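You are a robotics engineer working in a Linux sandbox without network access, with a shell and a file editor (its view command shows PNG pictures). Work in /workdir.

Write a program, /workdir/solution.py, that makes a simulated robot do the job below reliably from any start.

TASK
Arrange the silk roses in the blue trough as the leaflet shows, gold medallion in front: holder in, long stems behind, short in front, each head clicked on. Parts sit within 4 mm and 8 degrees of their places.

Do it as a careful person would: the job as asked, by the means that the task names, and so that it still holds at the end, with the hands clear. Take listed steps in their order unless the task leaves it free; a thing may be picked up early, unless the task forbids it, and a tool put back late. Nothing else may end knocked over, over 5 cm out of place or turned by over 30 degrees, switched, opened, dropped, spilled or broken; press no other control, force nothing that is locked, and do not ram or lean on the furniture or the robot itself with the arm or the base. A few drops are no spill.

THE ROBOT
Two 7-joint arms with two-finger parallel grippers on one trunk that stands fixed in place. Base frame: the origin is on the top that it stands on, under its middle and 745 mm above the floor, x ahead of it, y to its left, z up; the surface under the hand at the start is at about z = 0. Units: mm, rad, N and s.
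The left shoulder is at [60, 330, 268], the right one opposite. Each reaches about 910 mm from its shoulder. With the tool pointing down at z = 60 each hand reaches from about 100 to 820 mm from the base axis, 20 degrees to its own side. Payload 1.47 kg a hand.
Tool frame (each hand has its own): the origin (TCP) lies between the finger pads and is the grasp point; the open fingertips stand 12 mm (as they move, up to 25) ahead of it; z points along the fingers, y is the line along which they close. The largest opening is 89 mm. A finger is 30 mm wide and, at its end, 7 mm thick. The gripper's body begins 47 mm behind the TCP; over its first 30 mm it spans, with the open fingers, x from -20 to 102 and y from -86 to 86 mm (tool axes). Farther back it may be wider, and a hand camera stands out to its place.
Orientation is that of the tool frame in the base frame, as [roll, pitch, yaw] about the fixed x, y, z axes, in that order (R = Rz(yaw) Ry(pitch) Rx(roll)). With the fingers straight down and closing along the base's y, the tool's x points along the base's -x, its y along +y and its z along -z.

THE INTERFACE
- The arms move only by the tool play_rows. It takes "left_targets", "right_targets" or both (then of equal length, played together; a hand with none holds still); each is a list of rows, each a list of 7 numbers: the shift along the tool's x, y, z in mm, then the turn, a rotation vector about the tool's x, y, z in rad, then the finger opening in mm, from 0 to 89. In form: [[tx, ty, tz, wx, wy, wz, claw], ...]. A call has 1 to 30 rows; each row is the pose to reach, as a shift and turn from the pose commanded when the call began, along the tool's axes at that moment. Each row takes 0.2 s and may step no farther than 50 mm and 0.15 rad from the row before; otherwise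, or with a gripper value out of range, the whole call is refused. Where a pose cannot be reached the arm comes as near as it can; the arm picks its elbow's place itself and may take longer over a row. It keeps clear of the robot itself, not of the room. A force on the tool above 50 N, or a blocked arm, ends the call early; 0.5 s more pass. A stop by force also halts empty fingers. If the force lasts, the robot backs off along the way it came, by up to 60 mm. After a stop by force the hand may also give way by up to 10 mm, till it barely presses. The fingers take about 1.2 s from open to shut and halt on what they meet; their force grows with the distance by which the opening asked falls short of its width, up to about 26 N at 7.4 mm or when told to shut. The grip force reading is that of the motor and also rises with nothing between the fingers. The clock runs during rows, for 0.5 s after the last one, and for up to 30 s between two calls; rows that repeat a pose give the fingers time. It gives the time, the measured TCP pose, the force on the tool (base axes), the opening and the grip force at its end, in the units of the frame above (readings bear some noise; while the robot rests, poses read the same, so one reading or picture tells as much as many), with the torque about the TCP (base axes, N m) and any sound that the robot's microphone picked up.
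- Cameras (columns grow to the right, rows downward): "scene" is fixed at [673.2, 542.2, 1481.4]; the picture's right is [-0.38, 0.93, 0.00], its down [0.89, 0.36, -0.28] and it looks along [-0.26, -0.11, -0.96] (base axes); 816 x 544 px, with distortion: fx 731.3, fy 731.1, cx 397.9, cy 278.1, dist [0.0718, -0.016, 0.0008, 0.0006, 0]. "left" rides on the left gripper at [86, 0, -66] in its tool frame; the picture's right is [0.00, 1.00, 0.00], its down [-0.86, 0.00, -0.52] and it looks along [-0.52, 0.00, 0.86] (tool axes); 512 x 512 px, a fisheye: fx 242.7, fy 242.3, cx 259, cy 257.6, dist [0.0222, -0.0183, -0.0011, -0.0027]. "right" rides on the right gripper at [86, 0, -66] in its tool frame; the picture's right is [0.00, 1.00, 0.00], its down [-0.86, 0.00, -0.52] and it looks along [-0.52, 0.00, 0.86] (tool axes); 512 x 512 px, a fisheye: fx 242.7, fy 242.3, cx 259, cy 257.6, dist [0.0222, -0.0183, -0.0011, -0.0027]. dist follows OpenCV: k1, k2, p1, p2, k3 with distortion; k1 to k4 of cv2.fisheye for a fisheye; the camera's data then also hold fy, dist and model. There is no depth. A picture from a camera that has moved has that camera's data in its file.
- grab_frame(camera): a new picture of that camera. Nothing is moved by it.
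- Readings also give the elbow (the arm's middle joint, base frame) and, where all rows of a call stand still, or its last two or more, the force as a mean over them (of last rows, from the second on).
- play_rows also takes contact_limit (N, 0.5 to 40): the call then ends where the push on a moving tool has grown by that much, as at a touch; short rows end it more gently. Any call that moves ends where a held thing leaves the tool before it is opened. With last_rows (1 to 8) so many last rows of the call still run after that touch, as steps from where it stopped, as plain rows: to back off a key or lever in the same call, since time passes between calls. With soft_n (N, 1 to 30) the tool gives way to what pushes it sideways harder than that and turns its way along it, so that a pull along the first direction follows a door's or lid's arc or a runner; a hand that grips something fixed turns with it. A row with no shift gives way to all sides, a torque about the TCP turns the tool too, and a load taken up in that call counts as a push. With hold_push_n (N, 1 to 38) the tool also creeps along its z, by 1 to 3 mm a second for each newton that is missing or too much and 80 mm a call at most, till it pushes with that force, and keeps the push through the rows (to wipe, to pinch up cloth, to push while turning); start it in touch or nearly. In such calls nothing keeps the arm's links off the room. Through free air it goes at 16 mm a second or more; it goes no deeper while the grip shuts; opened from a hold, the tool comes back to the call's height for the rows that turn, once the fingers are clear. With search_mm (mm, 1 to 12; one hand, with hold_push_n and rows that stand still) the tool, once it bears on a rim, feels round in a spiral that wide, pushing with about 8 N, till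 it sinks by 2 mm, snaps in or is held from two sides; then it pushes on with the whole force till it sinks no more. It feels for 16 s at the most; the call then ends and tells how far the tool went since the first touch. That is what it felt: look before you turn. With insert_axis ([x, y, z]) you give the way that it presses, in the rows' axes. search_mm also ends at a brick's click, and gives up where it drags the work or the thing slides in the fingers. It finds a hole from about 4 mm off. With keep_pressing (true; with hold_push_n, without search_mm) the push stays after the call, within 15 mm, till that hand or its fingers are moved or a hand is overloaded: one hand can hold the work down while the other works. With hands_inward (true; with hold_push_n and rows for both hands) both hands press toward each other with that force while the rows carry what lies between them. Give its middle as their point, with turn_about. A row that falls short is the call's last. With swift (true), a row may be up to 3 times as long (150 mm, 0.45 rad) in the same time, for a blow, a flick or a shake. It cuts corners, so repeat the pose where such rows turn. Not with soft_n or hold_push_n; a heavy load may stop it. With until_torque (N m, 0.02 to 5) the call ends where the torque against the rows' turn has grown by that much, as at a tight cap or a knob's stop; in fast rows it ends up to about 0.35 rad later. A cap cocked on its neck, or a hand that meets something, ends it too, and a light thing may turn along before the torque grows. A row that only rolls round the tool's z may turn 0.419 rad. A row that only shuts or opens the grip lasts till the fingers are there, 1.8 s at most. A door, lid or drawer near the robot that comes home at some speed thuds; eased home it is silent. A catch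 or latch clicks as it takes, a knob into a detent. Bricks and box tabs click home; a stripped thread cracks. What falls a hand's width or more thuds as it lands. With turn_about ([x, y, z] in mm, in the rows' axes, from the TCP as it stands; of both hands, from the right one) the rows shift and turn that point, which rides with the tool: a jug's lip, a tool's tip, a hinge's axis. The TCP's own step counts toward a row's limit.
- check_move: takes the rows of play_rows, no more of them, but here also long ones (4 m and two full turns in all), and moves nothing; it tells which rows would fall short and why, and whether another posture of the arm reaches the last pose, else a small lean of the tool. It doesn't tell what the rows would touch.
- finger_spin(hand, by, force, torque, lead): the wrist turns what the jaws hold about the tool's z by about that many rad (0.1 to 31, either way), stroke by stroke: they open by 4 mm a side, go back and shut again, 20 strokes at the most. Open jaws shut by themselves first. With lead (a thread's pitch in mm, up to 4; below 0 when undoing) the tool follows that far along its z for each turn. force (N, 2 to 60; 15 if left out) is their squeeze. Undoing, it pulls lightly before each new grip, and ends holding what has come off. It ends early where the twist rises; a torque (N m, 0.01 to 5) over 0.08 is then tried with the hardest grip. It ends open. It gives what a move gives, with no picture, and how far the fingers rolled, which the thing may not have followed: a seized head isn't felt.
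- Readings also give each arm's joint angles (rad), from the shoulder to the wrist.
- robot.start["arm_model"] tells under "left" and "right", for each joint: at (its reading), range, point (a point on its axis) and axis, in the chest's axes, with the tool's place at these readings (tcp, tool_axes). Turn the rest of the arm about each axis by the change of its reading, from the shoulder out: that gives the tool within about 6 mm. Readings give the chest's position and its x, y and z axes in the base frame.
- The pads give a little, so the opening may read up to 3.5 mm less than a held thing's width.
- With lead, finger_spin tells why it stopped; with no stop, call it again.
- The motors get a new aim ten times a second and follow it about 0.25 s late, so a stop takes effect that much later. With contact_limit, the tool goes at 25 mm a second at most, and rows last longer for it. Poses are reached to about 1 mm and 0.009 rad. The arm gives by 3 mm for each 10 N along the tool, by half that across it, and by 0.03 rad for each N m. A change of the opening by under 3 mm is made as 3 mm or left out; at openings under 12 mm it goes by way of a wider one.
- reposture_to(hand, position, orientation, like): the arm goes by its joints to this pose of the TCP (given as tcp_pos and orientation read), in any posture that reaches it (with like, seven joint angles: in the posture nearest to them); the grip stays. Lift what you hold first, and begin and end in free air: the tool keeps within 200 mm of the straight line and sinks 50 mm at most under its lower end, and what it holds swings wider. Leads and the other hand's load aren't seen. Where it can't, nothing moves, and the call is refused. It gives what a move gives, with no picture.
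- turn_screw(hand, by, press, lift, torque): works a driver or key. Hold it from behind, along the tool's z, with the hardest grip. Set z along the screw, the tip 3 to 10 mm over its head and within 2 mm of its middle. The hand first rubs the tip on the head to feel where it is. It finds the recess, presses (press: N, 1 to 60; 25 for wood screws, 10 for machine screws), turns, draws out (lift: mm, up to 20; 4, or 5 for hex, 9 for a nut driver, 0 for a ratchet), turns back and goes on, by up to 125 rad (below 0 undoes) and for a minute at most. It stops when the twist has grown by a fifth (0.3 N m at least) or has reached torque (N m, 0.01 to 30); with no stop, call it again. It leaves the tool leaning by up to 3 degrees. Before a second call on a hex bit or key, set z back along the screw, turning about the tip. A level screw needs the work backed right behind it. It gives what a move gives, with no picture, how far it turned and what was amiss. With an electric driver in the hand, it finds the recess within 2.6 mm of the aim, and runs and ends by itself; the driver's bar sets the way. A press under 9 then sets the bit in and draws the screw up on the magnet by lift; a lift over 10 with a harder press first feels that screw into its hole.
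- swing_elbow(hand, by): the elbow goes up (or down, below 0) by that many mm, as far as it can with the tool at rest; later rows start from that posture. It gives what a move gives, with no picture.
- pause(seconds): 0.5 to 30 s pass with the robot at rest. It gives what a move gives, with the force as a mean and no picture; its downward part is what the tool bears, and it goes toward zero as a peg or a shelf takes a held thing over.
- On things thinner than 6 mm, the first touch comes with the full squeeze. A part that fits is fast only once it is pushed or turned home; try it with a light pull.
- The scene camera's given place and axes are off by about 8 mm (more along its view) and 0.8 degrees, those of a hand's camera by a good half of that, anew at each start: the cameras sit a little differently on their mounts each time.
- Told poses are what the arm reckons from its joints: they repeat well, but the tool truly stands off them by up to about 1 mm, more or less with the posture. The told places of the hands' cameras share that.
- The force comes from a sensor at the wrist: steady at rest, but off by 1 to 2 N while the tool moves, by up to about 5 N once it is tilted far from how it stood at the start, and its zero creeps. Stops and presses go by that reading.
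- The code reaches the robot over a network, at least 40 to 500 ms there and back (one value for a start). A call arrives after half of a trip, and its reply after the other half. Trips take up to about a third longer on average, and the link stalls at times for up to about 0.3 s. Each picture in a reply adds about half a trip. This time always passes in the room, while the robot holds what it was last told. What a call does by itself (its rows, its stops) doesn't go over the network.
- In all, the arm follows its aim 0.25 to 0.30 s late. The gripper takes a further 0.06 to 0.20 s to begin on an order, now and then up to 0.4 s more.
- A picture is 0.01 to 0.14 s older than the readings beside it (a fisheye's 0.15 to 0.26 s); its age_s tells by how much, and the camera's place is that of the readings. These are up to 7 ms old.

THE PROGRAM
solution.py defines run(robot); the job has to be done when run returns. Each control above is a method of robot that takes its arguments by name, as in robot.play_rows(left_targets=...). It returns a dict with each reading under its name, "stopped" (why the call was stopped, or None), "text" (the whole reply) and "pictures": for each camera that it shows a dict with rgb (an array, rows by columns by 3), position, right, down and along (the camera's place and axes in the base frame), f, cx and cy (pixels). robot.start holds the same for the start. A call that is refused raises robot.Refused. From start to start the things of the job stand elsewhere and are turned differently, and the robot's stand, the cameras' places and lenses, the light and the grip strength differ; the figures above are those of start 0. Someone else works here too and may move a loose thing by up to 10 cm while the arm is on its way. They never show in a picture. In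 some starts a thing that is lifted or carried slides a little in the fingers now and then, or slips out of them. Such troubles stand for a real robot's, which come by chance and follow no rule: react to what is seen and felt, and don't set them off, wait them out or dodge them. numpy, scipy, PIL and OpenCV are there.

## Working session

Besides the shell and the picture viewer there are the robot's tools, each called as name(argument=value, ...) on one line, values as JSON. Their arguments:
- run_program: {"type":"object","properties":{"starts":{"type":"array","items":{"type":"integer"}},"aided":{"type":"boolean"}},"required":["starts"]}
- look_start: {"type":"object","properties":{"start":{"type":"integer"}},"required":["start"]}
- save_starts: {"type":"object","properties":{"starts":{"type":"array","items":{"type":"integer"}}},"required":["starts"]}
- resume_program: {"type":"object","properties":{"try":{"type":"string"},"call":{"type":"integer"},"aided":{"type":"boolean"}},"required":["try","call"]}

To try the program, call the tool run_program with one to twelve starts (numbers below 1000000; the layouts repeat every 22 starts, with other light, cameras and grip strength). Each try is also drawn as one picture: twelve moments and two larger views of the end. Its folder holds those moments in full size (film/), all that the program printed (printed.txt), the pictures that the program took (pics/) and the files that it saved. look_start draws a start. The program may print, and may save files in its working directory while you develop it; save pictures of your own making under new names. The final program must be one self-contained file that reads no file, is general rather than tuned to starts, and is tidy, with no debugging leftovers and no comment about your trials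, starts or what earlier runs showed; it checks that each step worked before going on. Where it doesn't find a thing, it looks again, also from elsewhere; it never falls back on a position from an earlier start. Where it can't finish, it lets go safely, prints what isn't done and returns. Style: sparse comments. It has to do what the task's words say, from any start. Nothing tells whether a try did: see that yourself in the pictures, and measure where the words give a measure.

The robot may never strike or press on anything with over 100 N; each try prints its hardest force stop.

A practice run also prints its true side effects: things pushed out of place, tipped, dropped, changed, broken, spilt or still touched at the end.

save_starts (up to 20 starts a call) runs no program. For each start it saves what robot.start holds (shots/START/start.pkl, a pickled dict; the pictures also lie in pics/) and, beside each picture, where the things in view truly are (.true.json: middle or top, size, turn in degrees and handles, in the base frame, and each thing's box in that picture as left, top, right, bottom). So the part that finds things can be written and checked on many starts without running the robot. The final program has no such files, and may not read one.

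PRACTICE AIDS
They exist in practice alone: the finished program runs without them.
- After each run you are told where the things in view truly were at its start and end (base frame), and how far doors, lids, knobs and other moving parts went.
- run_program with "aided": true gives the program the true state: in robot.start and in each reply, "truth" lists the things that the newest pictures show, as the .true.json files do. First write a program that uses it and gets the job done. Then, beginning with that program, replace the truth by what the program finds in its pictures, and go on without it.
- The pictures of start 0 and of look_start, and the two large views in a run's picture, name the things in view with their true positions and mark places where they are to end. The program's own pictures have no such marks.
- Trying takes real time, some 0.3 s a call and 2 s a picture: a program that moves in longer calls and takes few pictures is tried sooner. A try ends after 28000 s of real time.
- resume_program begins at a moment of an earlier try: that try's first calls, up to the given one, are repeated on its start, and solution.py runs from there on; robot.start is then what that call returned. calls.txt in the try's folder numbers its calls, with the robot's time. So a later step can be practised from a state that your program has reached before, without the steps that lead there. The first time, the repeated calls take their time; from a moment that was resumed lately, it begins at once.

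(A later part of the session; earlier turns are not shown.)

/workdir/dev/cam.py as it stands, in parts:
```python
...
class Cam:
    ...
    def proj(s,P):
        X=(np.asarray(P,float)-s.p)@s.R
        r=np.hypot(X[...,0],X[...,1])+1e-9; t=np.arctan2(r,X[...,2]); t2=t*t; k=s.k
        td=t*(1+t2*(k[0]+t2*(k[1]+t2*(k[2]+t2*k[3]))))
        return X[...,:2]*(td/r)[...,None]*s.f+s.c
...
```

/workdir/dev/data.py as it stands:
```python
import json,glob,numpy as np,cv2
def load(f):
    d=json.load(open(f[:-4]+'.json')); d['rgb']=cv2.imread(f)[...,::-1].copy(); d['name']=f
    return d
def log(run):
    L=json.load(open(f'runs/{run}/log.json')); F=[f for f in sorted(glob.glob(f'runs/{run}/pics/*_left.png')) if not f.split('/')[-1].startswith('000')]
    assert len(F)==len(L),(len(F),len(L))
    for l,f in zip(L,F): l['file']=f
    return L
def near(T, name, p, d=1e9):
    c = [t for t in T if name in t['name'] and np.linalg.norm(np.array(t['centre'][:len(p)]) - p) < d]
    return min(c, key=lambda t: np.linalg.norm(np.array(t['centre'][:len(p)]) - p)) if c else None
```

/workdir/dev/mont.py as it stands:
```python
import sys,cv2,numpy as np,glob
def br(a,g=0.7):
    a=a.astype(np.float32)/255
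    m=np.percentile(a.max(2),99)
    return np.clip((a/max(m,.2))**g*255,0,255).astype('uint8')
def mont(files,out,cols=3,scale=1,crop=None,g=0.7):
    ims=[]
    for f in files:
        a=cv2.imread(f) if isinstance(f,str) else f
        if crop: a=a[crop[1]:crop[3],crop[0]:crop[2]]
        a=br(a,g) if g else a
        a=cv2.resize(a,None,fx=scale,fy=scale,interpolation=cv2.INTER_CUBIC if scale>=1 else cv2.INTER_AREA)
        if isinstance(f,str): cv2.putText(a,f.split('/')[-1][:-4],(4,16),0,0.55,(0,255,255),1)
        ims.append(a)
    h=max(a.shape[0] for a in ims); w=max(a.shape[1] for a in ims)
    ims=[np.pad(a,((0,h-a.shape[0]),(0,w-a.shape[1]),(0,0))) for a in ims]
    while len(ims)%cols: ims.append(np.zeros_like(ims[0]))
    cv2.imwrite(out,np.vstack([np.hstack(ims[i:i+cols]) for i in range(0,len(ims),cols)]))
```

run_program(starts=[9,12,13,14,15,16,17,18], aided=true)

```text
start 9: the program ran to its end; ended at 601 s after 454 calls; force stops 0; side effects: none; picture: runs/020_start9/film.png
truly, at the start (base frame, mm): blue flower trough middle [303.0, 331.0, 47.0], turned 87.0 degrees; green stem holder middle [448.0, 323.0, 43.0], turned 87.0 degrees; long rose stem middle [260.0, 3.0, 73.0], turned 177.0 degrees; long rose stem middle [264.0, 77.0, 73.0], turned 177.0 degrees; long rose stem middle [268.0, 152.0, 73.0], turned 177.0 degrees; short rose stem middle [370.0, -21.0, 56.0], turned -40.0 degrees; short rose stem middle [394.0, 70.0, 56.0], turned 177.0 degrees; short rose stem middle [396.0, 161.0, 56.0], turned 15.0 degrees; white silk rose middle [422.0, 582.0, 42.0], turned 87.0 degrees; red silk rose middle [298.0, 506.0, 42.0], turned 87.0 degrees; white silk rose middle [307.0, 670.0, 42.0], turned 87.0 degrees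; pink silk rose middle [418.0, 500.0, 42.0], turned 87.0 degrees; yellow silk rose middle [427.0, 663.0, 42.0], turned 87.0 degrees; pink silk rose middle [302.0, 588.0, 42.0], turned 87.0 degrees; rose leaflet middle [-47.0, 619.0, 133.0], turned 87.0 degrees; brown work board middle [348.0, 328.0, 16.0], turned 87.0 degrees
truly, at the end (base frame, mm): blue flower trough middle [294.0, 328.0, 47.0], turned 81.0 degrees; green stem holder middle [292.0, 330.0, 70.0], turned 81.0 degrees; long rose stem middle [254.0, 269.0, 108.0], turned 92.0 degrees; long rose stem middle [264.0, 334.0, 108.0], turned 81.0 degrees; long rose stem middle [274.0, 400.0, 108.0], turned 76.0 degrees; short rose stem middle [258.0, 207.0, 18.0], turned 72.0 degrees; short rose stem middle [320.0, 326.0, 91.0], turned 81.0 degrees; short rose stem middle [330.0, 390.0, 91.0], turned -99.0 degrees; white silk rose middle [254.0, 269.0, 185.0], turned 77.0 degrees; red silk rose middle [264.0, 334.0, 185.0], turned 78.0 degrees; white silk rose middle [274.0, 400.0, 185.0], turned 78.0 degrees; pink silk rose middle [317.0, 270.0, 102.0], turned 99.0 degrees; yellow silk rose middle [320.0, 326.0, 150.0], turned 78.0 degrees; pink silk rose middle [330.0, 390.0, 150.0], turned 78.0 degrees; brown work board middle [348.0, 328.0, 16.0], turned 87.0 degrees
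holder z 107.8
long pecks 8 35
long pecks 1 35
MOVED stem_grip 275.9 short rose stem [370.0, -21.0, 56.0] -40.0 -> [372.0, -27.0, 55.0] -79.0 7
SLID stem_near 288.0 short gap 8.2 [ 0.4 -2.3 -0.5] tilt 7 7 yaw 0 [329.0, 265.0, 136.0]
short pecks 12 69
pink pecks 12 48.8
pink z 48.8 False rad -0.8 tan 0.1 dz -0.3 r 169 1
pink pecks 3 29.1

start 12: the program ran to its end; ended at 439 s after 406 calls; force stops 0; side effects: none; picture: runs/020_start12/film.png
truly, at the start (base frame, mm): blue flower trough middle [305.0, 280.0, 47.0], turned 90.0 degrees; green stem holder middle [450.0, 279.0, 43.0], turned 90.0 degrees; long rose stem middle [278.0, -50.0, 73.0], turned 180.0 degrees; long rose stem middle [279.0, 25.0, 73.0], turned 180.0 degrees; long rose stem middle [279.0, 100.0, 73.0], turned 180.0 degrees; short rose stem middle [408.0, -51.0, 56.0], turned 180.0 degrees; short rose stem middle [409.0, 24.0, 56.0], turned 180.0 degrees; short rose stem middle [409.0, 99.0, 56.0], turned 180.0 degrees; white silk rose middle [412.0, 536.0, 42.0], turned 90.0 degrees; red silk rose middle [291.0, 455.0, 42.0], turned 90.0 degrees; white silk rose middle [292.0, 619.0, 42.0], turned 90.0 degrees; pink silk rose middle [411.0, 454.0, 42.0], turned 90.0 degrees; yellow silk rose middle [412.0, 618.0, 42.0], turned 90.0 degrees; pink silk rose middle [292.0, 537.0, 42.0], turned 90.0 degrees; brown work board middle [350.0, 279.0, 16.0], turned 90.0 degrees; rose leaflet middle [59.0, 650.0, 133.0], turned 88.0 degrees
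truly, at the end (base frame, mm): blue flower trough middle [305.0, 280.0, 47.0], turned 90.0 degrees; green stem holder middle [303.0, 281.0, 70.0], turned 90.0 degrees; long rose stem middle [275.0, 281.0, 108.0], turned 88.0 degrees; long rose stem middle [275.0, 348.0, 108.0], turned 88.0 degrees; short rose stem middle [330.0, 215.0, 91.0], turned 64.0 degrees; short rose stem middle [331.0, 282.0, 91.0], turned 90.0 degrees; short rose stem middle [331.0, 347.0, 91.0], turned 84.0 degrees; white silk rose middle [274.0, 215.0, 185.0], turned 90.0 degrees; red silk rose middle [275.0, 281.0, 185.0], turned 88.0 degrees; white silk rose middle [275.0, 347.0, 185.0], turned 89.0 degrees; pink silk rose middle [330.0, 215.0, 150.0], turned 90.0 degrees; yellow silk rose middle [331.0, 282.0, 150.0], turned 89.0 degrees; pink silk rose middle [331.0, 347.0, 150.0], turned 89.0 degrees; brown work board middle [350.0, 279.0, 16.0], turned 90.0 degrees
holder z 108.2
short pecks 12 68
short pecks 1 34
pink pecks 4 28.8
pink pecks 1 29.0
white pecks 4 28.3

start 13: the program ran to its end; ended at 572 s after 358 calls; force stops 0; side effects: none; picture: runs/020_start13/film.png
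truly, at the start (base frame, mm): blue flower trough middle [305.0, 249.0, 47.0], turned 86.0 degrees; green stem holder middle [449.0, 241.0, 43.0], turned 86.0 degrees; long rose stem middle [259.0, -78.0, 73.0], turned 176.0 degrees; long rose stem middle [264.0, -3.0, 73.0], turned 176.0 degrees; long rose stem middle [268.0, 71.0, 73.0], turned 176.0 degrees; short rose stem middle [389.0, -86.0, 56.0], turned 176.0 degrees; short rose stem middle [394.0, -11.0, 56.0], turned 176.0 degrees; short rose stem middle [398.0, 63.0, 56.0], turned 176.0 degrees; white silk rose middle [425.0, 500.0, 42.0], turned 86.0 degrees; red silk rose middle [300.0, 425.0, 42.0], turned 86.0 degrees; white silk rose middle [310.0, 589.0, 42.0], turned 86.0 degrees; pink silk rose middle [420.0, 418.0, 42.0], turned 86.0 degrees; yellow silk rose middle [430.0, 581.0, 42.0], turned 86.0 degrees; pink silk rose middle [305.0, 507.0, 42.0], turned 86.0 degrees; brown work board middle [349.0, 247.0, 16.0], turned 86.0 degrees
truly, at the end (base frame, mm): blue flower trough middle [305.0, 249.0, 47.0], turned 86.0 degrees; green stem holder middle [305.0, 248.0, 70.0], turned 87.0 degrees; long rose stem middle [273.0, 184.0, 108.0], turned 87.0 degrees; long rose stem middle [277.0, 250.0, 108.0], turned 87.0 degrees; long rose stem middle [281.0, 315.0, 108.0], turned 86.0 degrees; short rose stem middle [332.0, 247.0, 91.0], turned 87.0 degrees; short rose stem middle [336.0, 312.0, 91.0], turned 86.0 degrees; white silk rose middle [273.0, 184.0, 185.0], turned 83.0 degrees; red silk rose middle [277.0, 250.0, 185.0], turned 82.0 degrees; white silk rose middle [281.0, 315.0, 185.0], turned 82.0 degrees; pink silk rose middle [329.0, 181.0, 150.0], turned 82.0 degrees; yellow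 silk rose middle [332.0, 247.0, 150.0], turned 83.0 degrees; pink silk rose middle [336.0, 312.0, 150.0], turned 83.0 degrees; brown work board middle [349.0, 247.0, 16.0], turned 86.0 degrees
holder z 107.9
long pecks 5 36
pink pecks 1 29.4
white pecks 1 29.4

start 14: the program ran to its end; ended at 179 s after 124 calls; force stops 0; side effects: none; picture: runs/020_start14/film.png
truly, at the start (base frame, mm): blue flower trough middle [311.0, 327.0, 47.0], turned 91.0 degrees; green stem holder middle [456.0, 330.0, 43.0], turned 91.0 degrees; long rose stem middle [281.0, -21.0, 22.0], turned 55.0 degrees; long rose stem middle [291.0, 72.0, 73.0], turned -179.0 degrees; long rose stem middle [289.0, 147.0, 73.0], turned -179.0 degrees; short rose stem middle [422.0, -1.0, 56.0], turned -179.0 degrees; short rose stem middle [421.0, 74.0, 56.0], turned -179.0 degrees; short rose stem middle [419.0, 149.0, 56.0], turned -179.0 degrees; white silk rose middle [411.0, 586.0, 42.0], turned 91.0 degrees; red silk rose middle [292.0, 502.0, 42.0], turned 91.0 degrees; white silk rose middle [289.0, 666.0, 42.0], turned 91.0 degrees; pink silk rose middle [412.0, 504.0, 42.0], turned 91.0 degrees; yellow silk rose middle [409.0, 668.0, 42.0], turned 91.0 degrees; pink silk rose middle [291.0, 584.0, 42.0], turned 91.0 degrees; brown work board middle [356.0, 328.0, 16.0], turned 91.0 degrees
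truly, at the end (base frame, mm): blue flower trough middle [311.0, 327.0, 47.0], turned 91.0 degrees; green stem holder middle [309.0, 327.0, 70.0], turned 91.0 degrees; long rose stem middle [271.0, -22.0, 20.0], turned 62.0 degrees; long rose stem middle [281.0, 325.0, 108.0], turned 102.0 degrees; long rose stem middle [279.0, 392.0, 108.0], turned 92.0 degrees; short rose stem middle [422.0, -1.0, 56.0], turned -179.0 degrees; short rose stem middle [421.0, 74.0, 56.0], turned -179.0 degrees; short rose stem middle [419.0, 149.0, 56.0], turned -179.0 degrees; white silk rose middle [411.0, 586.0, 42.0], turned 91.0 degrees; red silk rose middle [292.0, 502.0, 42.0], turned 91.0 degrees; white silk rose middle [289.0, 666.0, 42.0], turned 91.0 degrees; pink silk rose middle [412.0, 504.0, 42.0], turned 91.0 degrees; yellow silk rose middle [409.0, 668.0, 42.0], turned 91.0 degrees; pink silk rose middle [291.0, 584.0, 42.0], turned 91.0 degrees; brown work board middle [356.0, 328.0, 16.0], turned 91.0 degrees; rose leaflet middle [9.0, 658.0, 133.0], turned 89.0 degrees
holder z 114.3
SLID holder_in 72.8 holder gap 10.1 [ 0.  -0.   6.2] tilt 0 0 yaw 0 [311.0, 327.0, 70.0]
long pecks 2 35
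SLID stem_over 136.8 long gap 8.0 [-1.6  0.3  5.1] tilt 0 1 yaw 11 [281.0, 326.0, 219.0]
long pecks 2 40
MOVED stem_view 155.5 long rose stem [281.0, -21.0, 22.0] 55.0 -> [271.0, -22.0, 20.0] 62.0 86
SLID stem_up 166.1 long gap 0.0 [  0.2   0.  144.9] tilt 86 86 yaw 0 [271.0, -22.0, 20.0]
LOST

start 15: the program ran to its end; ended at 435 s after 344 calls; force stops 0; side effects: none; picture: runs/020_start15/film.png
truly, at the start (base frame, mm): blue flower trough middle [287.0, 340.0, 47.0], turned -102.0 degrees; green stem holder middle [439.0, 309.0, 43.0], turned 87.0 degrees; long rose stem middle [251.0, -11.0, 73.0], turned 177.0 degrees; long rose stem middle [255.0, 64.0, 73.0], turned 177.0 degrees; long rose stem middle [259.0, 138.0, 73.0], turned 177.0 degrees; short rose stem middle [381.0, -19.0, 56.0], turned 177.0 degrees; short rose stem middle [385.0, 56.0, 56.0], turned 177.0 degrees; short rose stem middle [389.0, 131.0, 56.0], turned 177.0 degrees; white silk rose middle [414.0, 567.0, 42.0], turned 87.0 degrees; red silk rose middle [289.0, 492.0, 42.0], turned 87.0 degrees; white silk rose middle [299.0, 656.0, 42.0], turned 87.0 degrees; pink silk rose middle [409.0, 486.0, 42.0], turned 87.0 degrees; yellow silk rose middle [419.0, 649.0, 42.0], turned 87.0 degrees; pink silk rose middle [294.0, 574.0, 42.0], turned 87.0 degrees; brown work board middle [339.0, 314.0, 16.0], turned 87.0 degrees
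truly, at the end (base frame, mm): blue flower trough middle [287.0, 340.0, 47.0], turned -102.0 degrees; green stem holder middle [285.0, 339.0, 70.0], turned 78.0 degrees; long rose stem middle [298.0, 268.0, 108.0], turned 78.0 degrees; long rose stem middle [311.0, 334.0, 108.0], turned 78.0 degrees; long rose stem middle [326.0, 398.0, 108.0], turned 78.0 degrees; short rose stem middle [243.0, 279.0, 91.0], turned 42.0 degrees; short rose stem middle [257.0, 345.0, 91.0], turned 40.0 degrees; short rose stem middle [272.0, 408.0, 91.0], turned 66.0 degrees; white silk rose middle [298.0, 268.0, 185.0], turned 63.0 degrees; red silk rose middle [311.0, 334.0, 185.0], turned 75.0 degrees; white silk rose middle [326.0, 398.0, 185.0], turned 75.0 degrees; pink silk rose middle [243.0, 279.0, 150.0], turned 74.0 degrees; yellow silk rose middle [257.0, 345.0, 150.0], turned 75.0 degrees; pink silk rose middle [273.0, 405.0, 150.0], turned 74.0 degrees; brown work board middle [339.0, 314.0, 16.0], turned 87.0 degrees
MOVED holder_pre 53.2 green stem holder [439.0, 309.0, 43.0] 87.0 -> [413.0, 254.0, 43.0] 87.0 0
holder z 108.1
SLID stem_over 177.8 short gap 8.0 [ 0.4 -0.5  2.5] tilt 0 0 yaw 3 [273.0, 410.0, 231.0]
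short pecks 2 35
pink pecks 1 29.7
SLID head_over 360.6 white gap 46.8 [ 1.  -0.2  0.3] tilt 0 1 yaw -12 [299.0, 268.0, 245.0]

start 16: the program ran to its end; ended at 324 s after 183 calls; force stops 0; side effects: none; picture: runs/020_start16/film.png
truly, at the start (base frame, mm): blue flower trough middle [299.0, 312.0, 47.0], turned 90.0 degrees; green stem holder middle [444.0, 312.0, 43.0], turned 90.0 degrees; long rose stem middle [276.0, -18.0, 73.0], turned -180.0 degrees; long rose stem middle [276.0, 57.0, 73.0], turned -180.0 degrees; long rose stem middle [275.0, 132.0, 73.0], turned -180.0 degrees; short rose stem middle [471.0, -80.0, 11.0], turned 58.0 degrees; short rose stem middle [406.0, 57.0, 56.0], turned -180.0 degrees; short rose stem middle [405.0, 132.0, 56.0], turned -180.0 degrees; white silk rose middle [403.0, 569.0, 42.0], turned 90.0 degrees; red silk rose middle [284.0, 487.0, 42.0], turned 90.0 degrees; white silk rose middle [283.0, 651.0, 42.0], turned 90.0 degrees; pink silk rose middle [404.0, 487.0, 42.0], turned 90.0 degrees; yellow silk rose middle [403.0, 651.0, 42.0], turned 90.0 degrees; pink silk rose middle [283.0, 569.0, 42.0], turned 90.0 degrees; rose leaflet middle [22.0, 658.0, 133.0], turned 97.0 degrees
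truly, at the end (base frame, mm): blue flower trough middle [300.0, 312.0, 47.0], turned 90.0 degrees; green stem holder middle [298.0, 311.0, 70.0], turned 90.0 degrees; long rose stem middle [269.0, 246.0, 108.0], turned 106.0 degrees; long rose stem middle [269.0, 311.0, 108.0], turned 90.0 degrees; long rose stem middle [269.0, 377.0, 108.0], turned 90.0 degrees; short rose stem middle [471.0, -80.0, 11.0], turned 58.0 degrees; short rose stem middle [325.0, 311.0, 91.0], turned 78.0 degrees; short rose stem middle [325.0, 378.0, 91.0], turned 92.0 degrees; white silk rose middle [403.0, 569.0, 42.0], turned 90.0 degrees; red silk rose middle [284.0, 487.0, 42.0], turned 90.0 degrees; white silk rose middle [283.0, 651.0, 42.0], turned 90.0 degrees; pink silk rose middle [404.0, 487.0, 42.0], turned 90.0 degrees; yellow silk rose middle [403.0, 651.0, 42.0], turned 90.0 degrees; pink silk rose middle [283.0, 569.0, 42.0], turned 90.0 degrees; brown work board middle [345.0, 312.0, 16.0], turned 90.0 degrees; rose leaflet middle [24.0, 665.0, 133.0], turned 97.0 degrees
holder z 107.6
SLID stem_over 117.6 long gap 8.1 [-2.3 -0.9 -0.3] tilt 0 0 yaw 0 [270.0, 377.0, 224.0]
long pecks 1 35
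SLID stem_over 191.9 long gap 8.1 [-1.2 -0.9 -0.6] tilt 0 1 yaw 17 [268.0, 244.0, 223.0]
short pecks 1 35
SLID stem_up 301.6 short gap 0.0 [  1.    0.3 136. ] tilt 96 96 yaw 0 [471.0, -80.0, 11.0]
LOST

start 17: the program ran to its end; ended at 584 s after 399 calls; force stops 1, the hardest at 51 N; side effects: rose head0 on the floor; picture: runs/020_start17/film.png
truly, at the start (base frame, mm): blue flower trough middle [307.0, 314.0, 47.0], turned 88.0 degrees; green stem holder middle [452.0, 310.0, 43.0], turned 88.0 degrees; long rose stem middle [271.0, -15.0, 73.0], turned 178.0 degrees; long rose stem middle [274.0, 60.0, 73.0], turned 178.0 degrees; long rose stem middle [276.0, 135.0, 73.0], turned 178.0 degrees; short rose stem middle [401.0, -19.0, 56.0], turned 178.0 degrees; short rose stem middle [404.0, 56.0, 56.0], turned 178.0 degrees; short rose stem middle [406.0, 131.0, 56.0], turned 178.0 degrees; white silk rose middle [420.0, 568.0, 42.0], turned 88.0 degrees; red silk rose middle [297.0, 490.0, 42.0], turned 88.0 degrees; white silk rose middle [302.0, 653.0, 42.0], turned 88.0 degrees; pink silk rose middle [417.0, 486.0, 42.0], turned 88.0 degrees; yellow silk rose middle [422.0, 650.0, 42.0], turned 88.0 degrees; pink silk rose middle [300.0, 572.0, 42.0], turned 88.0 degrees; brown work board middle [352.0, 313.0, 16.0], turned 88.0 degrees
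truly, at the end (base frame, mm): blue flower trough middle [307.0, 314.0, 47.0], turned 88.0 degrees; green stem holder middle [307.0, 315.0, 70.0], turned 88.0 degrees; long rose stem middle [162.0, 246.0, 10.0], turned 69.0 degrees; long rose stem middle [278.0, 316.0, 108.0], turned 85.0 degrees; long rose stem middle [281.0, 382.0, 108.0], turned 85.0 degrees; short rose stem middle [333.0, 249.0, 91.0], turned 96.0 degrees; short rose stem middle [335.0, 314.0, 91.0], turned 88.0 degrees; short rose stem middle [337.0, 381.0, 91.0], turned 88.0 degrees; red silk rose middle [278.0, 316.0, 185.0], turned 86.0 degrees; white silk rose middle [281.0, 382.0, 185.0], turned 86.0 degrees; pink silk rose middle [333.0, 249.0, 150.0], turned 97.0 degrees; yellow silk rose middle [335.0, 314.0, 150.0], turned 86.0 degrees; pink silk rose middle [337.0, 381.0, 150.0], turned 86.0 degrees; brown work board middle [352.0, 313.0, 16.0], turned 88.0 degrees
MOVED holder_pre 58.6 green stem holder [452.0, 310.0, 43.0] 88.0 -> [421.0, 259.0, 43.0] 88.0 0
holder z 108.9
long pecks 3 35
long pecks 3 35
long pecks 12 69
white z 13.9 False rad -1.9 tan -0.5 dz -6.1 r 337 1
  X 499.3 ['stopped in row 4 (left hand): the force on the tool passed its limit at 51 N (the readings are from after the stop); the commanded pose is now the measured one']

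start 18: the program ran to its end; ended at 286 s after 176 calls; force stops 0; side effects: none; picture: runs/020_start18/film.png
truly, at the start (base frame, mm): blue flower trough middle [351.0, 300.0, 47.0], turned 90.0 degrees; green stem holder middle [496.0, 300.0, 43.0], turned 90.0 degrees; long rose stem middle [327.0, -30.0, 73.0], turned -180.0 degrees; long rose stem middle [327.0, 45.0, 73.0], turned -180.0 degrees; long rose stem middle [327.0, 120.0, 73.0], turned -180.0 degrees; short rose stem middle [440.0, -48.0, 56.0], turned -15.0 degrees; short rose stem middle [457.0, 45.0, 56.0], turned -180.0 degrees; short rose stem middle [457.0, 120.0, 56.0], turned -180.0 degrees; white silk rose middle [456.0, 557.0, 42.0], turned 90.0 degrees; red silk rose middle [336.0, 475.0, 42.0], turned 90.0 degrees; white silk rose middle [336.0, 639.0, 42.0], turned 90.0 degrees; pink silk rose middle [456.0, 475.0, 42.0], turned 90.0 degrees; yellow silk rose middle [456.0, 639.0, 42.0], turned 90.0 degrees; pink silk rose middle [336.0, 557.0, 42.0], turned 90.0 degrees; brown work board middle [396.0, 300.0, 16.0], turned 90.0 degrees
truly, at the end (base frame, mm): blue flower trough middle [351.0, 300.0, 47.0], turned 90.0 degrees; green stem holder middle [351.0, 301.0, 70.0], turned 90.0 degrees; long rose stem middle [322.0, 235.0, 108.0], turned 90.0 degrees; long rose stem middle [323.0, 301.0, 108.0], turned 90.0 degrees; long rose stem middle [324.0, 367.0, 108.0], turned 90.0 degrees; short rose stem middle [413.0, -6.0, 18.0], turned 36.0 degrees; short rose stem middle [379.0, 301.0, 91.0], turned 89.0 degrees; short rose stem middle [379.0, 366.0, 91.0], turned 80.0 degrees; white silk rose middle [456.0, 557.0, 42.0], turned 90.0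 degrees; red silk rose middle [336.0, 475.0, 42.0], turned 90.0 degrees; white silk rose middle [336.0, 639.0, 42.0], turned 90.0 degrees; pink silk rose middle [456.0, 475.0, 42.0], turned 90.0 degrees; yellow silk rose middle [456.0, 639.0, 42.0], turned 90.0 degrees; pink silk rose middle [336.0, 557.0, 42.0], turned 90.0 degrees; brown work board middle [396.0, 300.0, 16.0], turned 90.0 degrees; rose leaflet middle [16.0, 625.0, 133.0], turned 89.0 degrees
holder z 107.9
SLID stem_over 198.8 short gap 8.0 [ 0.4 -0.6  3.1] tilt 1 1 yaw -2 [379.0, 367.0, 231.0]
short pecks 1 35
MOVED stem_grip 260.4 short rose stem [440.0, -48.0, 56.0] -15.0 -> [428.0, -40.0, 54.0] -27.0 17
SLID stem_up 264.9 short gap 0.0 [ 23.6  10.8 170. ] tilt 17 84 yaw 63 [413.0, -6.0, 18.0]
LOST
```

```bash
cd /workdir; cat > dev/t8.py <<'EOF'
import sys; sys.path.insert(0,'dev')
from data import *
from mont import *
import math
fs=[]
for r,t0 in (('020_start9',275.9),('020_start18',260.4)):
    L=log(r); i=[k for k,l in enumerate(L) if abs(l['t']-t0)<.06][0]
    for l in L[i-2:i+1]:
        t=near(l['truth'],'short',np.array(l['p'][:2])); print(r,l['tag'],l['p'],round(l['yaw'],2),np.round(l['R'],2)[:,2],l['q'],t['centre'],t['yaw'],t['tilt']); fs.append(l['file'])
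for r in ('020_start14','020_start16'):
    L=log(r); fs.append([l for l in L if l['tag']=='stem_view'][-1]['file'])
mont(fs,'v/a.png',4,.75,crop=(56,20,456,420))
for r in ('020_start15','020_start16'):
    L=log(r); last={}
    for l in L:
        for t in l['truth']:
            if 'stem' in t['name'] and 85<t['centre'][2]<110 and 'holder' not in t['name']:
                k=(t['name'][:5],round((t['centre'][1]-L[-1]['truth'][0]['centre'][1])/66))
                if abs(last.get(k,999)-t['yaw'])>3: print(r,l['tag'],l['t'],k,t['yaw'],t['tilt'],[round(x) for x in l['p']]); last[k]=t['yaw']
EOF
python3 dev/t8.py
```

```text
020_start9 stem_view [369.6, -21.1, 230.4] 1.66 [ 0.  0. -1.] [0.599, 0.555, 0.414, 1.319, 2.916, -1.312, -0.469] [370.0, -21.0, 56.0] -40.0 0
020_start9 stem_pre [370.2, -21.3, 134.6] 1.66 [-0. -0. -1.] [0.515, 0.644, 0.524, 1.499, 2.801, -1.089, -0.375] [370.0, -21.0, 56.0] -40.0 0
020_start9 stem_grip [369.7, -20.5, 102.0] 1.66 [ 0.  0. -1.] [0.529, 0.682, 0.508, 1.536, 2.77, -1.023, -0.346] [372.0, -27.0, 55.0] -79.0 7
020_start18 stem_view [439.8, -48.3, 229.7] 2.09 [ 0. -0. -1.] [0.77, 0.218, 0.014, 1.765, -0.003, 1.157, 2.878] [440.0, -48.0, 56.0] -15.0 0
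020_start18 stem_pre [439.9, -47.9, 135.1] 2.09 [ 0.  0. -1.] [0.768, 0.318, 0.016, 1.911, -0.005, 0.913, 2.88] [440.0, -48.0, 56.0] -15.0 0
020_start18 stem_grip [440.1, -47.9, 104.0] 2.1 [ 0. -0. -1.] [0.771, 0.365, 0.012, 1.941, -0.005, 0.834, 2.889] [428.0, -40.0, 54.0] -27.0 17
020_start15 stem_in 103.5 ('long ', 1) 78.0 1 [328, 398, 163]
020_start15 stem_in 129.9 ('long ', 0) 78.0 0 [314, 333, 164]
020_start15 stem_in 157.1 ('long ', -1) 78.0 0 [300, 269, 164]
020_start15 stem_in 183.4 ('short', 1) 66.0 1 [273, 409, 139]
020_start15 stem_in 216.9 ('short', 0) 39.0 1 [258, 346, 137]
020_start15 stem_in 244.1 ('short', -1) 40.0 3 [242, 279, 137]
020_start16 stem_in 129.2 ('long ', 1) 90.0 1 [272, 379, 164]
020_start16 stem_in 164.2 ('long ', 0) 90.0 0 [271, 311, 164]
020_start16 stem_in 198.8 ('long ', -1) 106.0 1 [272, 246, 164]
020_start16 stem_in 238.0 ('short', 1) 90.0 1 [327, 378, 137]
020_start16 stem_in 273.0 ('short', 0) 78.0 1 [326, 312, 137]
```

View /workdir/v/a.png

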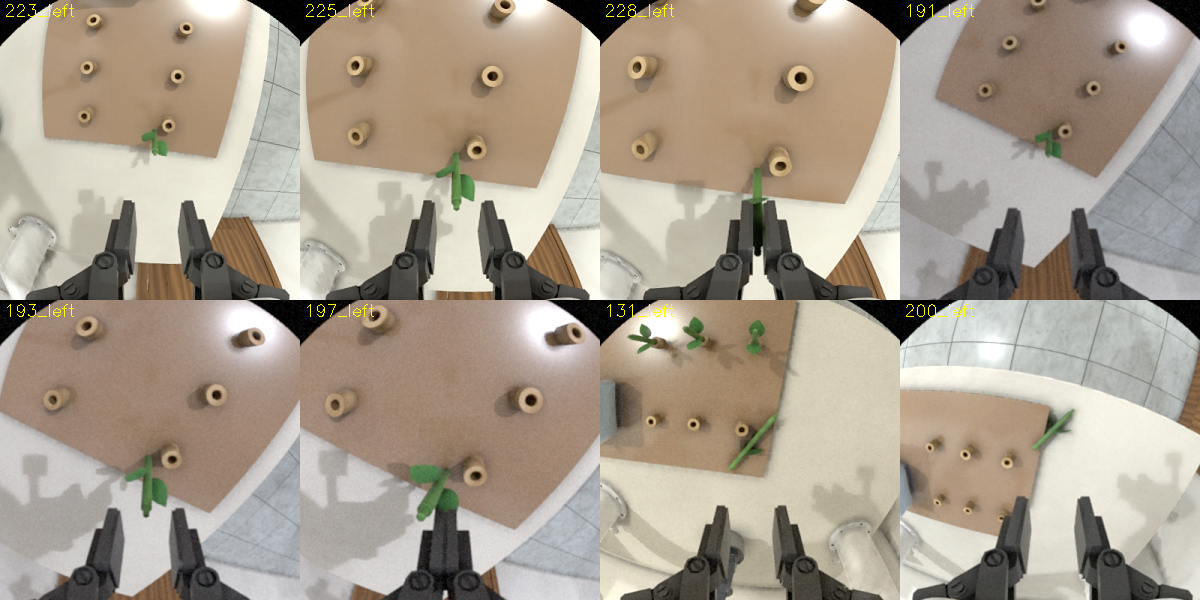

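```bash
cd /workdir; cat >> dev/data.py <<'EOF'
import os
RUNS=sorted(r for r in os.listdir('runs') if r[:3] in ('018','019','020'))
EOF
cat > dev/t10.py <<'EOF'
import sys; sys.path.insert(0,'dev')
from data import *
from cam import Cam
import math
np.set_printoptions(precision=2,suppress=True,linewidth=200)
def way(a): return np.array([math.cos(a),math.sin(a),0])
def ch(v): v=np.asarray(v,float)+1; return np.array([math.log(v[0]/v[1]),math.log(v[2]/v[1]),math.log(v.mean()/255)])
for r in RUNS:
    L=log(r); S={}; W=[]
    for l in L[:8]:
        d=load(l['file']); c=Cam(d); im=d['rgb']
        w=np.median(im[470:495,215:300].reshape(-1,3),0); W.append(ch(w))
        def add(k,P):
            q=c.proj(np.array(P)).round().astype(int); q=q[(q[:,0]>30)&(q[:,0]<480)&(q[:,1]>30)&(q[:,1]<280)]
            if len(q)>5: S.setdefault(k,[]).append(ch(np.median(im[q[:,1],q[:,0]],0))-ch(w)*[1,1,0])
        for t in l['truth']:
            p=np.array(t['centre'][:2]+[0.]); u=way(math.radians(t['yaw'])); v=way(math.radians(t['yaw']+90)); n=t['name']
            g=np.linspace(-1,1,9)
            if 'holder' in n: add('holder',[p+u*a*80+v*b*35+[0,0,53] for a in g for b in g])
            if 'trough' in n: add('trough',[p+u*a*80+v*b*35+[0,0,36] for a in g for b in g])
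            if 'board' in n: add('board',[p+u*a*370+v*b*150+[0,0,9] for a in g for b in g]); add('table',[p+u*a*370+v*b*180 for a in g for b in (-1,1)])
            if 'silk' in n: add(n[:3],[p+u*a*14+v*b*14+[0,0,55] for a in g for b in g])
    W=np.array(W); print(r[9:].ljust(2),'W',W.mean(0),W.std(0)[:2],' '.join(k+str(np.median(S[k],0)).replace('0.','.') for k in sorted(S)).replace('  ',' '))
EOF
python3 dev/t10.py
```

```text
10 W [ 0.02 -0.06 -0.74] [0.   0.01] board[ .12 -.27 -1.46] holder[-.19 -.4 -1.65] pin[ .72 .21 -2.27] red[ 1.53 .06 -3.16] table[ .01 -.05 -.7 ] trough[-.18 .15 -.84] whi[ .03 -.08 -1.87] yel[ .3 -1.2 -2.27]
11 W [ 0.03 -0.05 -0.55] [0.   0.01] board[ .14 -.22 -1.14] holder[-.18 -.39 -1.44] pin[ .68 .21 -2.01] red[ 1.35 .06 -2.76] table[ .01 -.04 -.49] trough[-.17 .14 -.72] whi[ .03 -.07 -1.54] yel[ .21 -1.27 -2. ]
2  W [ 0.02 -0.03 -0.69] [0.01 0.01] board[ .12 -.23 -1.3 ] holder[-.2 -.38 -1.47] pin[ .73 .2 -2.06] red[ 1.43 .15 -2.81] table[ .  -.04 -.49] trough[-.18 .15 -.65] whi[ .02 -.08 -1.72] yel[ .28 -1.45 -2.26]
5  W [ 0.01 -0.04 -0.61] [0.   0.01] board[ .09 -.24 -1.21] holder[-.18 -.37 -1.37] pin[ .7  .22 -1.97] red[ 1.43 .17 -2.72] table[ .01 -.03 -.44] trough[-.17 .14 -.57] whi[ .04 -.07 -1.55] yel[ .24 -1.19 -1.96]
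6  W [-0.03 -0.   -0.57] [0.   0.01] board[ .11 -.21 -1.19] holder[-.19 -.37 -1.47] pin[ .66 .23 -2.06] red[ 1.4  .15 -2.89] table[ .01 -.04 -.5 ] trough[-.16 .13 -.61] whi[ .  -.07 -1.7 ] yel[ .26 -1.29 -2.16]
7  W [ 0.03 -0.02 -0.7 ] [0.01 0.01] board[ .13 -.22 -1.38] holder[-.19 -.39 -1.63] pin[ .71 .24 -2.23] red[ 1.49 .17 -3.04] table[ .02 -.06 -.72] trough[-.18 .16 -.81] whi[ .02 -.06 -1.88] yel[ .28 -1.39 -2.26]
8  W [-0.01 -0.03 -0.71] [0.   0.01] board[ .11 -.23 -1.3 ] holder[-.2 -.39 -1.56] pin[ .73 .21 -2.2 ] red[ 1.51 .21 -3.14] table[ .01 -.04 -.65] trough[-.17 .15 -.77] whi[ .03 -.05 -1.79] yel[ .25 -1.33 -2.28]
12 W [-0.01 -0.03 -0.82] [0.   0.01] board[ .1 -.25 -1.52] holder[-.2 -.39 -1.71] pin[ .75 .27 -2.38] red[ 1.56 .21 -3.19] table[ .01 -.05 -.76] trough[-.17 .15 -.9 ] whi[ .02 -.07 -2. ] yel[ .33 -1.43 -2.63]
13 W [ 0.07 -0.09 -0.47] [0.   0.01] board[ .14 -.25 -1.14] holder[-.18 -.38 -1.37] pin[ .68 .19 -1.96] red[ 1.26 -.03 -2.55] table[-.01 -.04 -.48] trough[-.17 .14 -.6 ] whi[ .03 -.06 -1.54] yel[ .3 -1.52 -2.13]
14 W [ 0.03 -0.11 -0.72] [0.01 0.01] board[ .15 -.23 -1.51] holder[-.2 -.42 -1.79] pin[ .81 .22 -2.44] red[ 1.52 .11 -3.14] table[ .  -.05 -.82] trough[-.17 .14 -.96] whi[ .04 -.11 -1.96] yel[ .32 -1.54 -2.54]
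15 W [ 0.05 -0.05 -0.68] [0.   0.01] board[ .15 -.25 -1.28] holder[-.19 -.39 -1.5 ] pin[ .75 .23 -2.15] red[ 1.48 .13 -3.03] table[ .01 -.04 -.6 ] trough[-.18 .16 -.76] whi[ .04 -.06 -1.78] yel[ .34 -1.38 -2.34]
16 W [-0.   -0.02 -0.81] [0.   0.01] board[ .1 -.26 -1.53] holder[-.2 -.39 -1.73] pin[ .69 .23 -2.22] red[ 1.49 .02 -3.08] table[ .01 -.04 -.82] trough[-.17 .15 -.91] whi[ .  -.08 -1.8 ] yel[ .24 -1.3 -2.38]
17 W [-0.06  0.05 -0.71] [0. 0.] board[ .09 -.23 -1.43] holder[-.2 -.37 -1.59] pin[ .75 .26 -2.25] red[ 1.49 .14 -3.07] table[ .01 -.03 -.64] trough[-.18 .16 -.8 ] whi[ .03 -.06 -1.85] yel[ .28 -1.44 -2.47]
18 W [ 0.    0.04 -0.82] [0.01 0.01] board[ .13 -.23 -1.46] holder[-.19 -.38 -1.64] pin[ .76 .28 -2.21] red[ 1.45 .14 -3.13] table[ .02 -.05 -.75] trough[-.18 .15 -.81] whi[ .06 -.07 -1.84] yel[ .29 -1.29 -2.35]
9  W [ 0.01 -0.05 -0.63] [0.   0.01] board[ .11 -.23 -1.31] holder[-.19 -.39 -1.55] pin[ .73 .23 -2.21] red[ 1.49 .05 -2.93] table[ .01 -.04 -.59] trough[-.17 .15 -.73] whi[ .02 -.07 -1.79] yel[ .27 -1.4 -2.31]
```

```bash
cd /workdir; cat > dev/t11.py <<'EOF'
import sys; sys.path.insert(0,'dev')
from data import *
from mont import *
out=[]
for r,i in (('019_start7',2),('020_start14',1)):
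    L=log(r); im=load(L[i]['file'])['rgb'].astype('f4'); w=np.median(im[470:495,215:300].reshape(-1,3),0); n=im/w
    g=cv2.GaussianBlur(n,(0,0),.7)+.02
    rr=np.log(g[...,0]/g[...,1]); bb=np.log(g[...,2]/g[...,1])
    cm=lambda a,lo,hi: cv2.applyColorMap((np.clip((a-lo)/(hi-lo),0,1)*255).astype('u1'),cv2.COLORMAP_TURBO)
    out+=[np.clip(n[...,::-1]*170,0,255).astype('u1'),cm(rr,-.6,.6),cm(bb,-.9,.3)]
mont(out,'v/a.png',3,1,crop=(20,20,492,400),g=0)
EOF
python3 dev/t11.py
```

```text
(no output)
```

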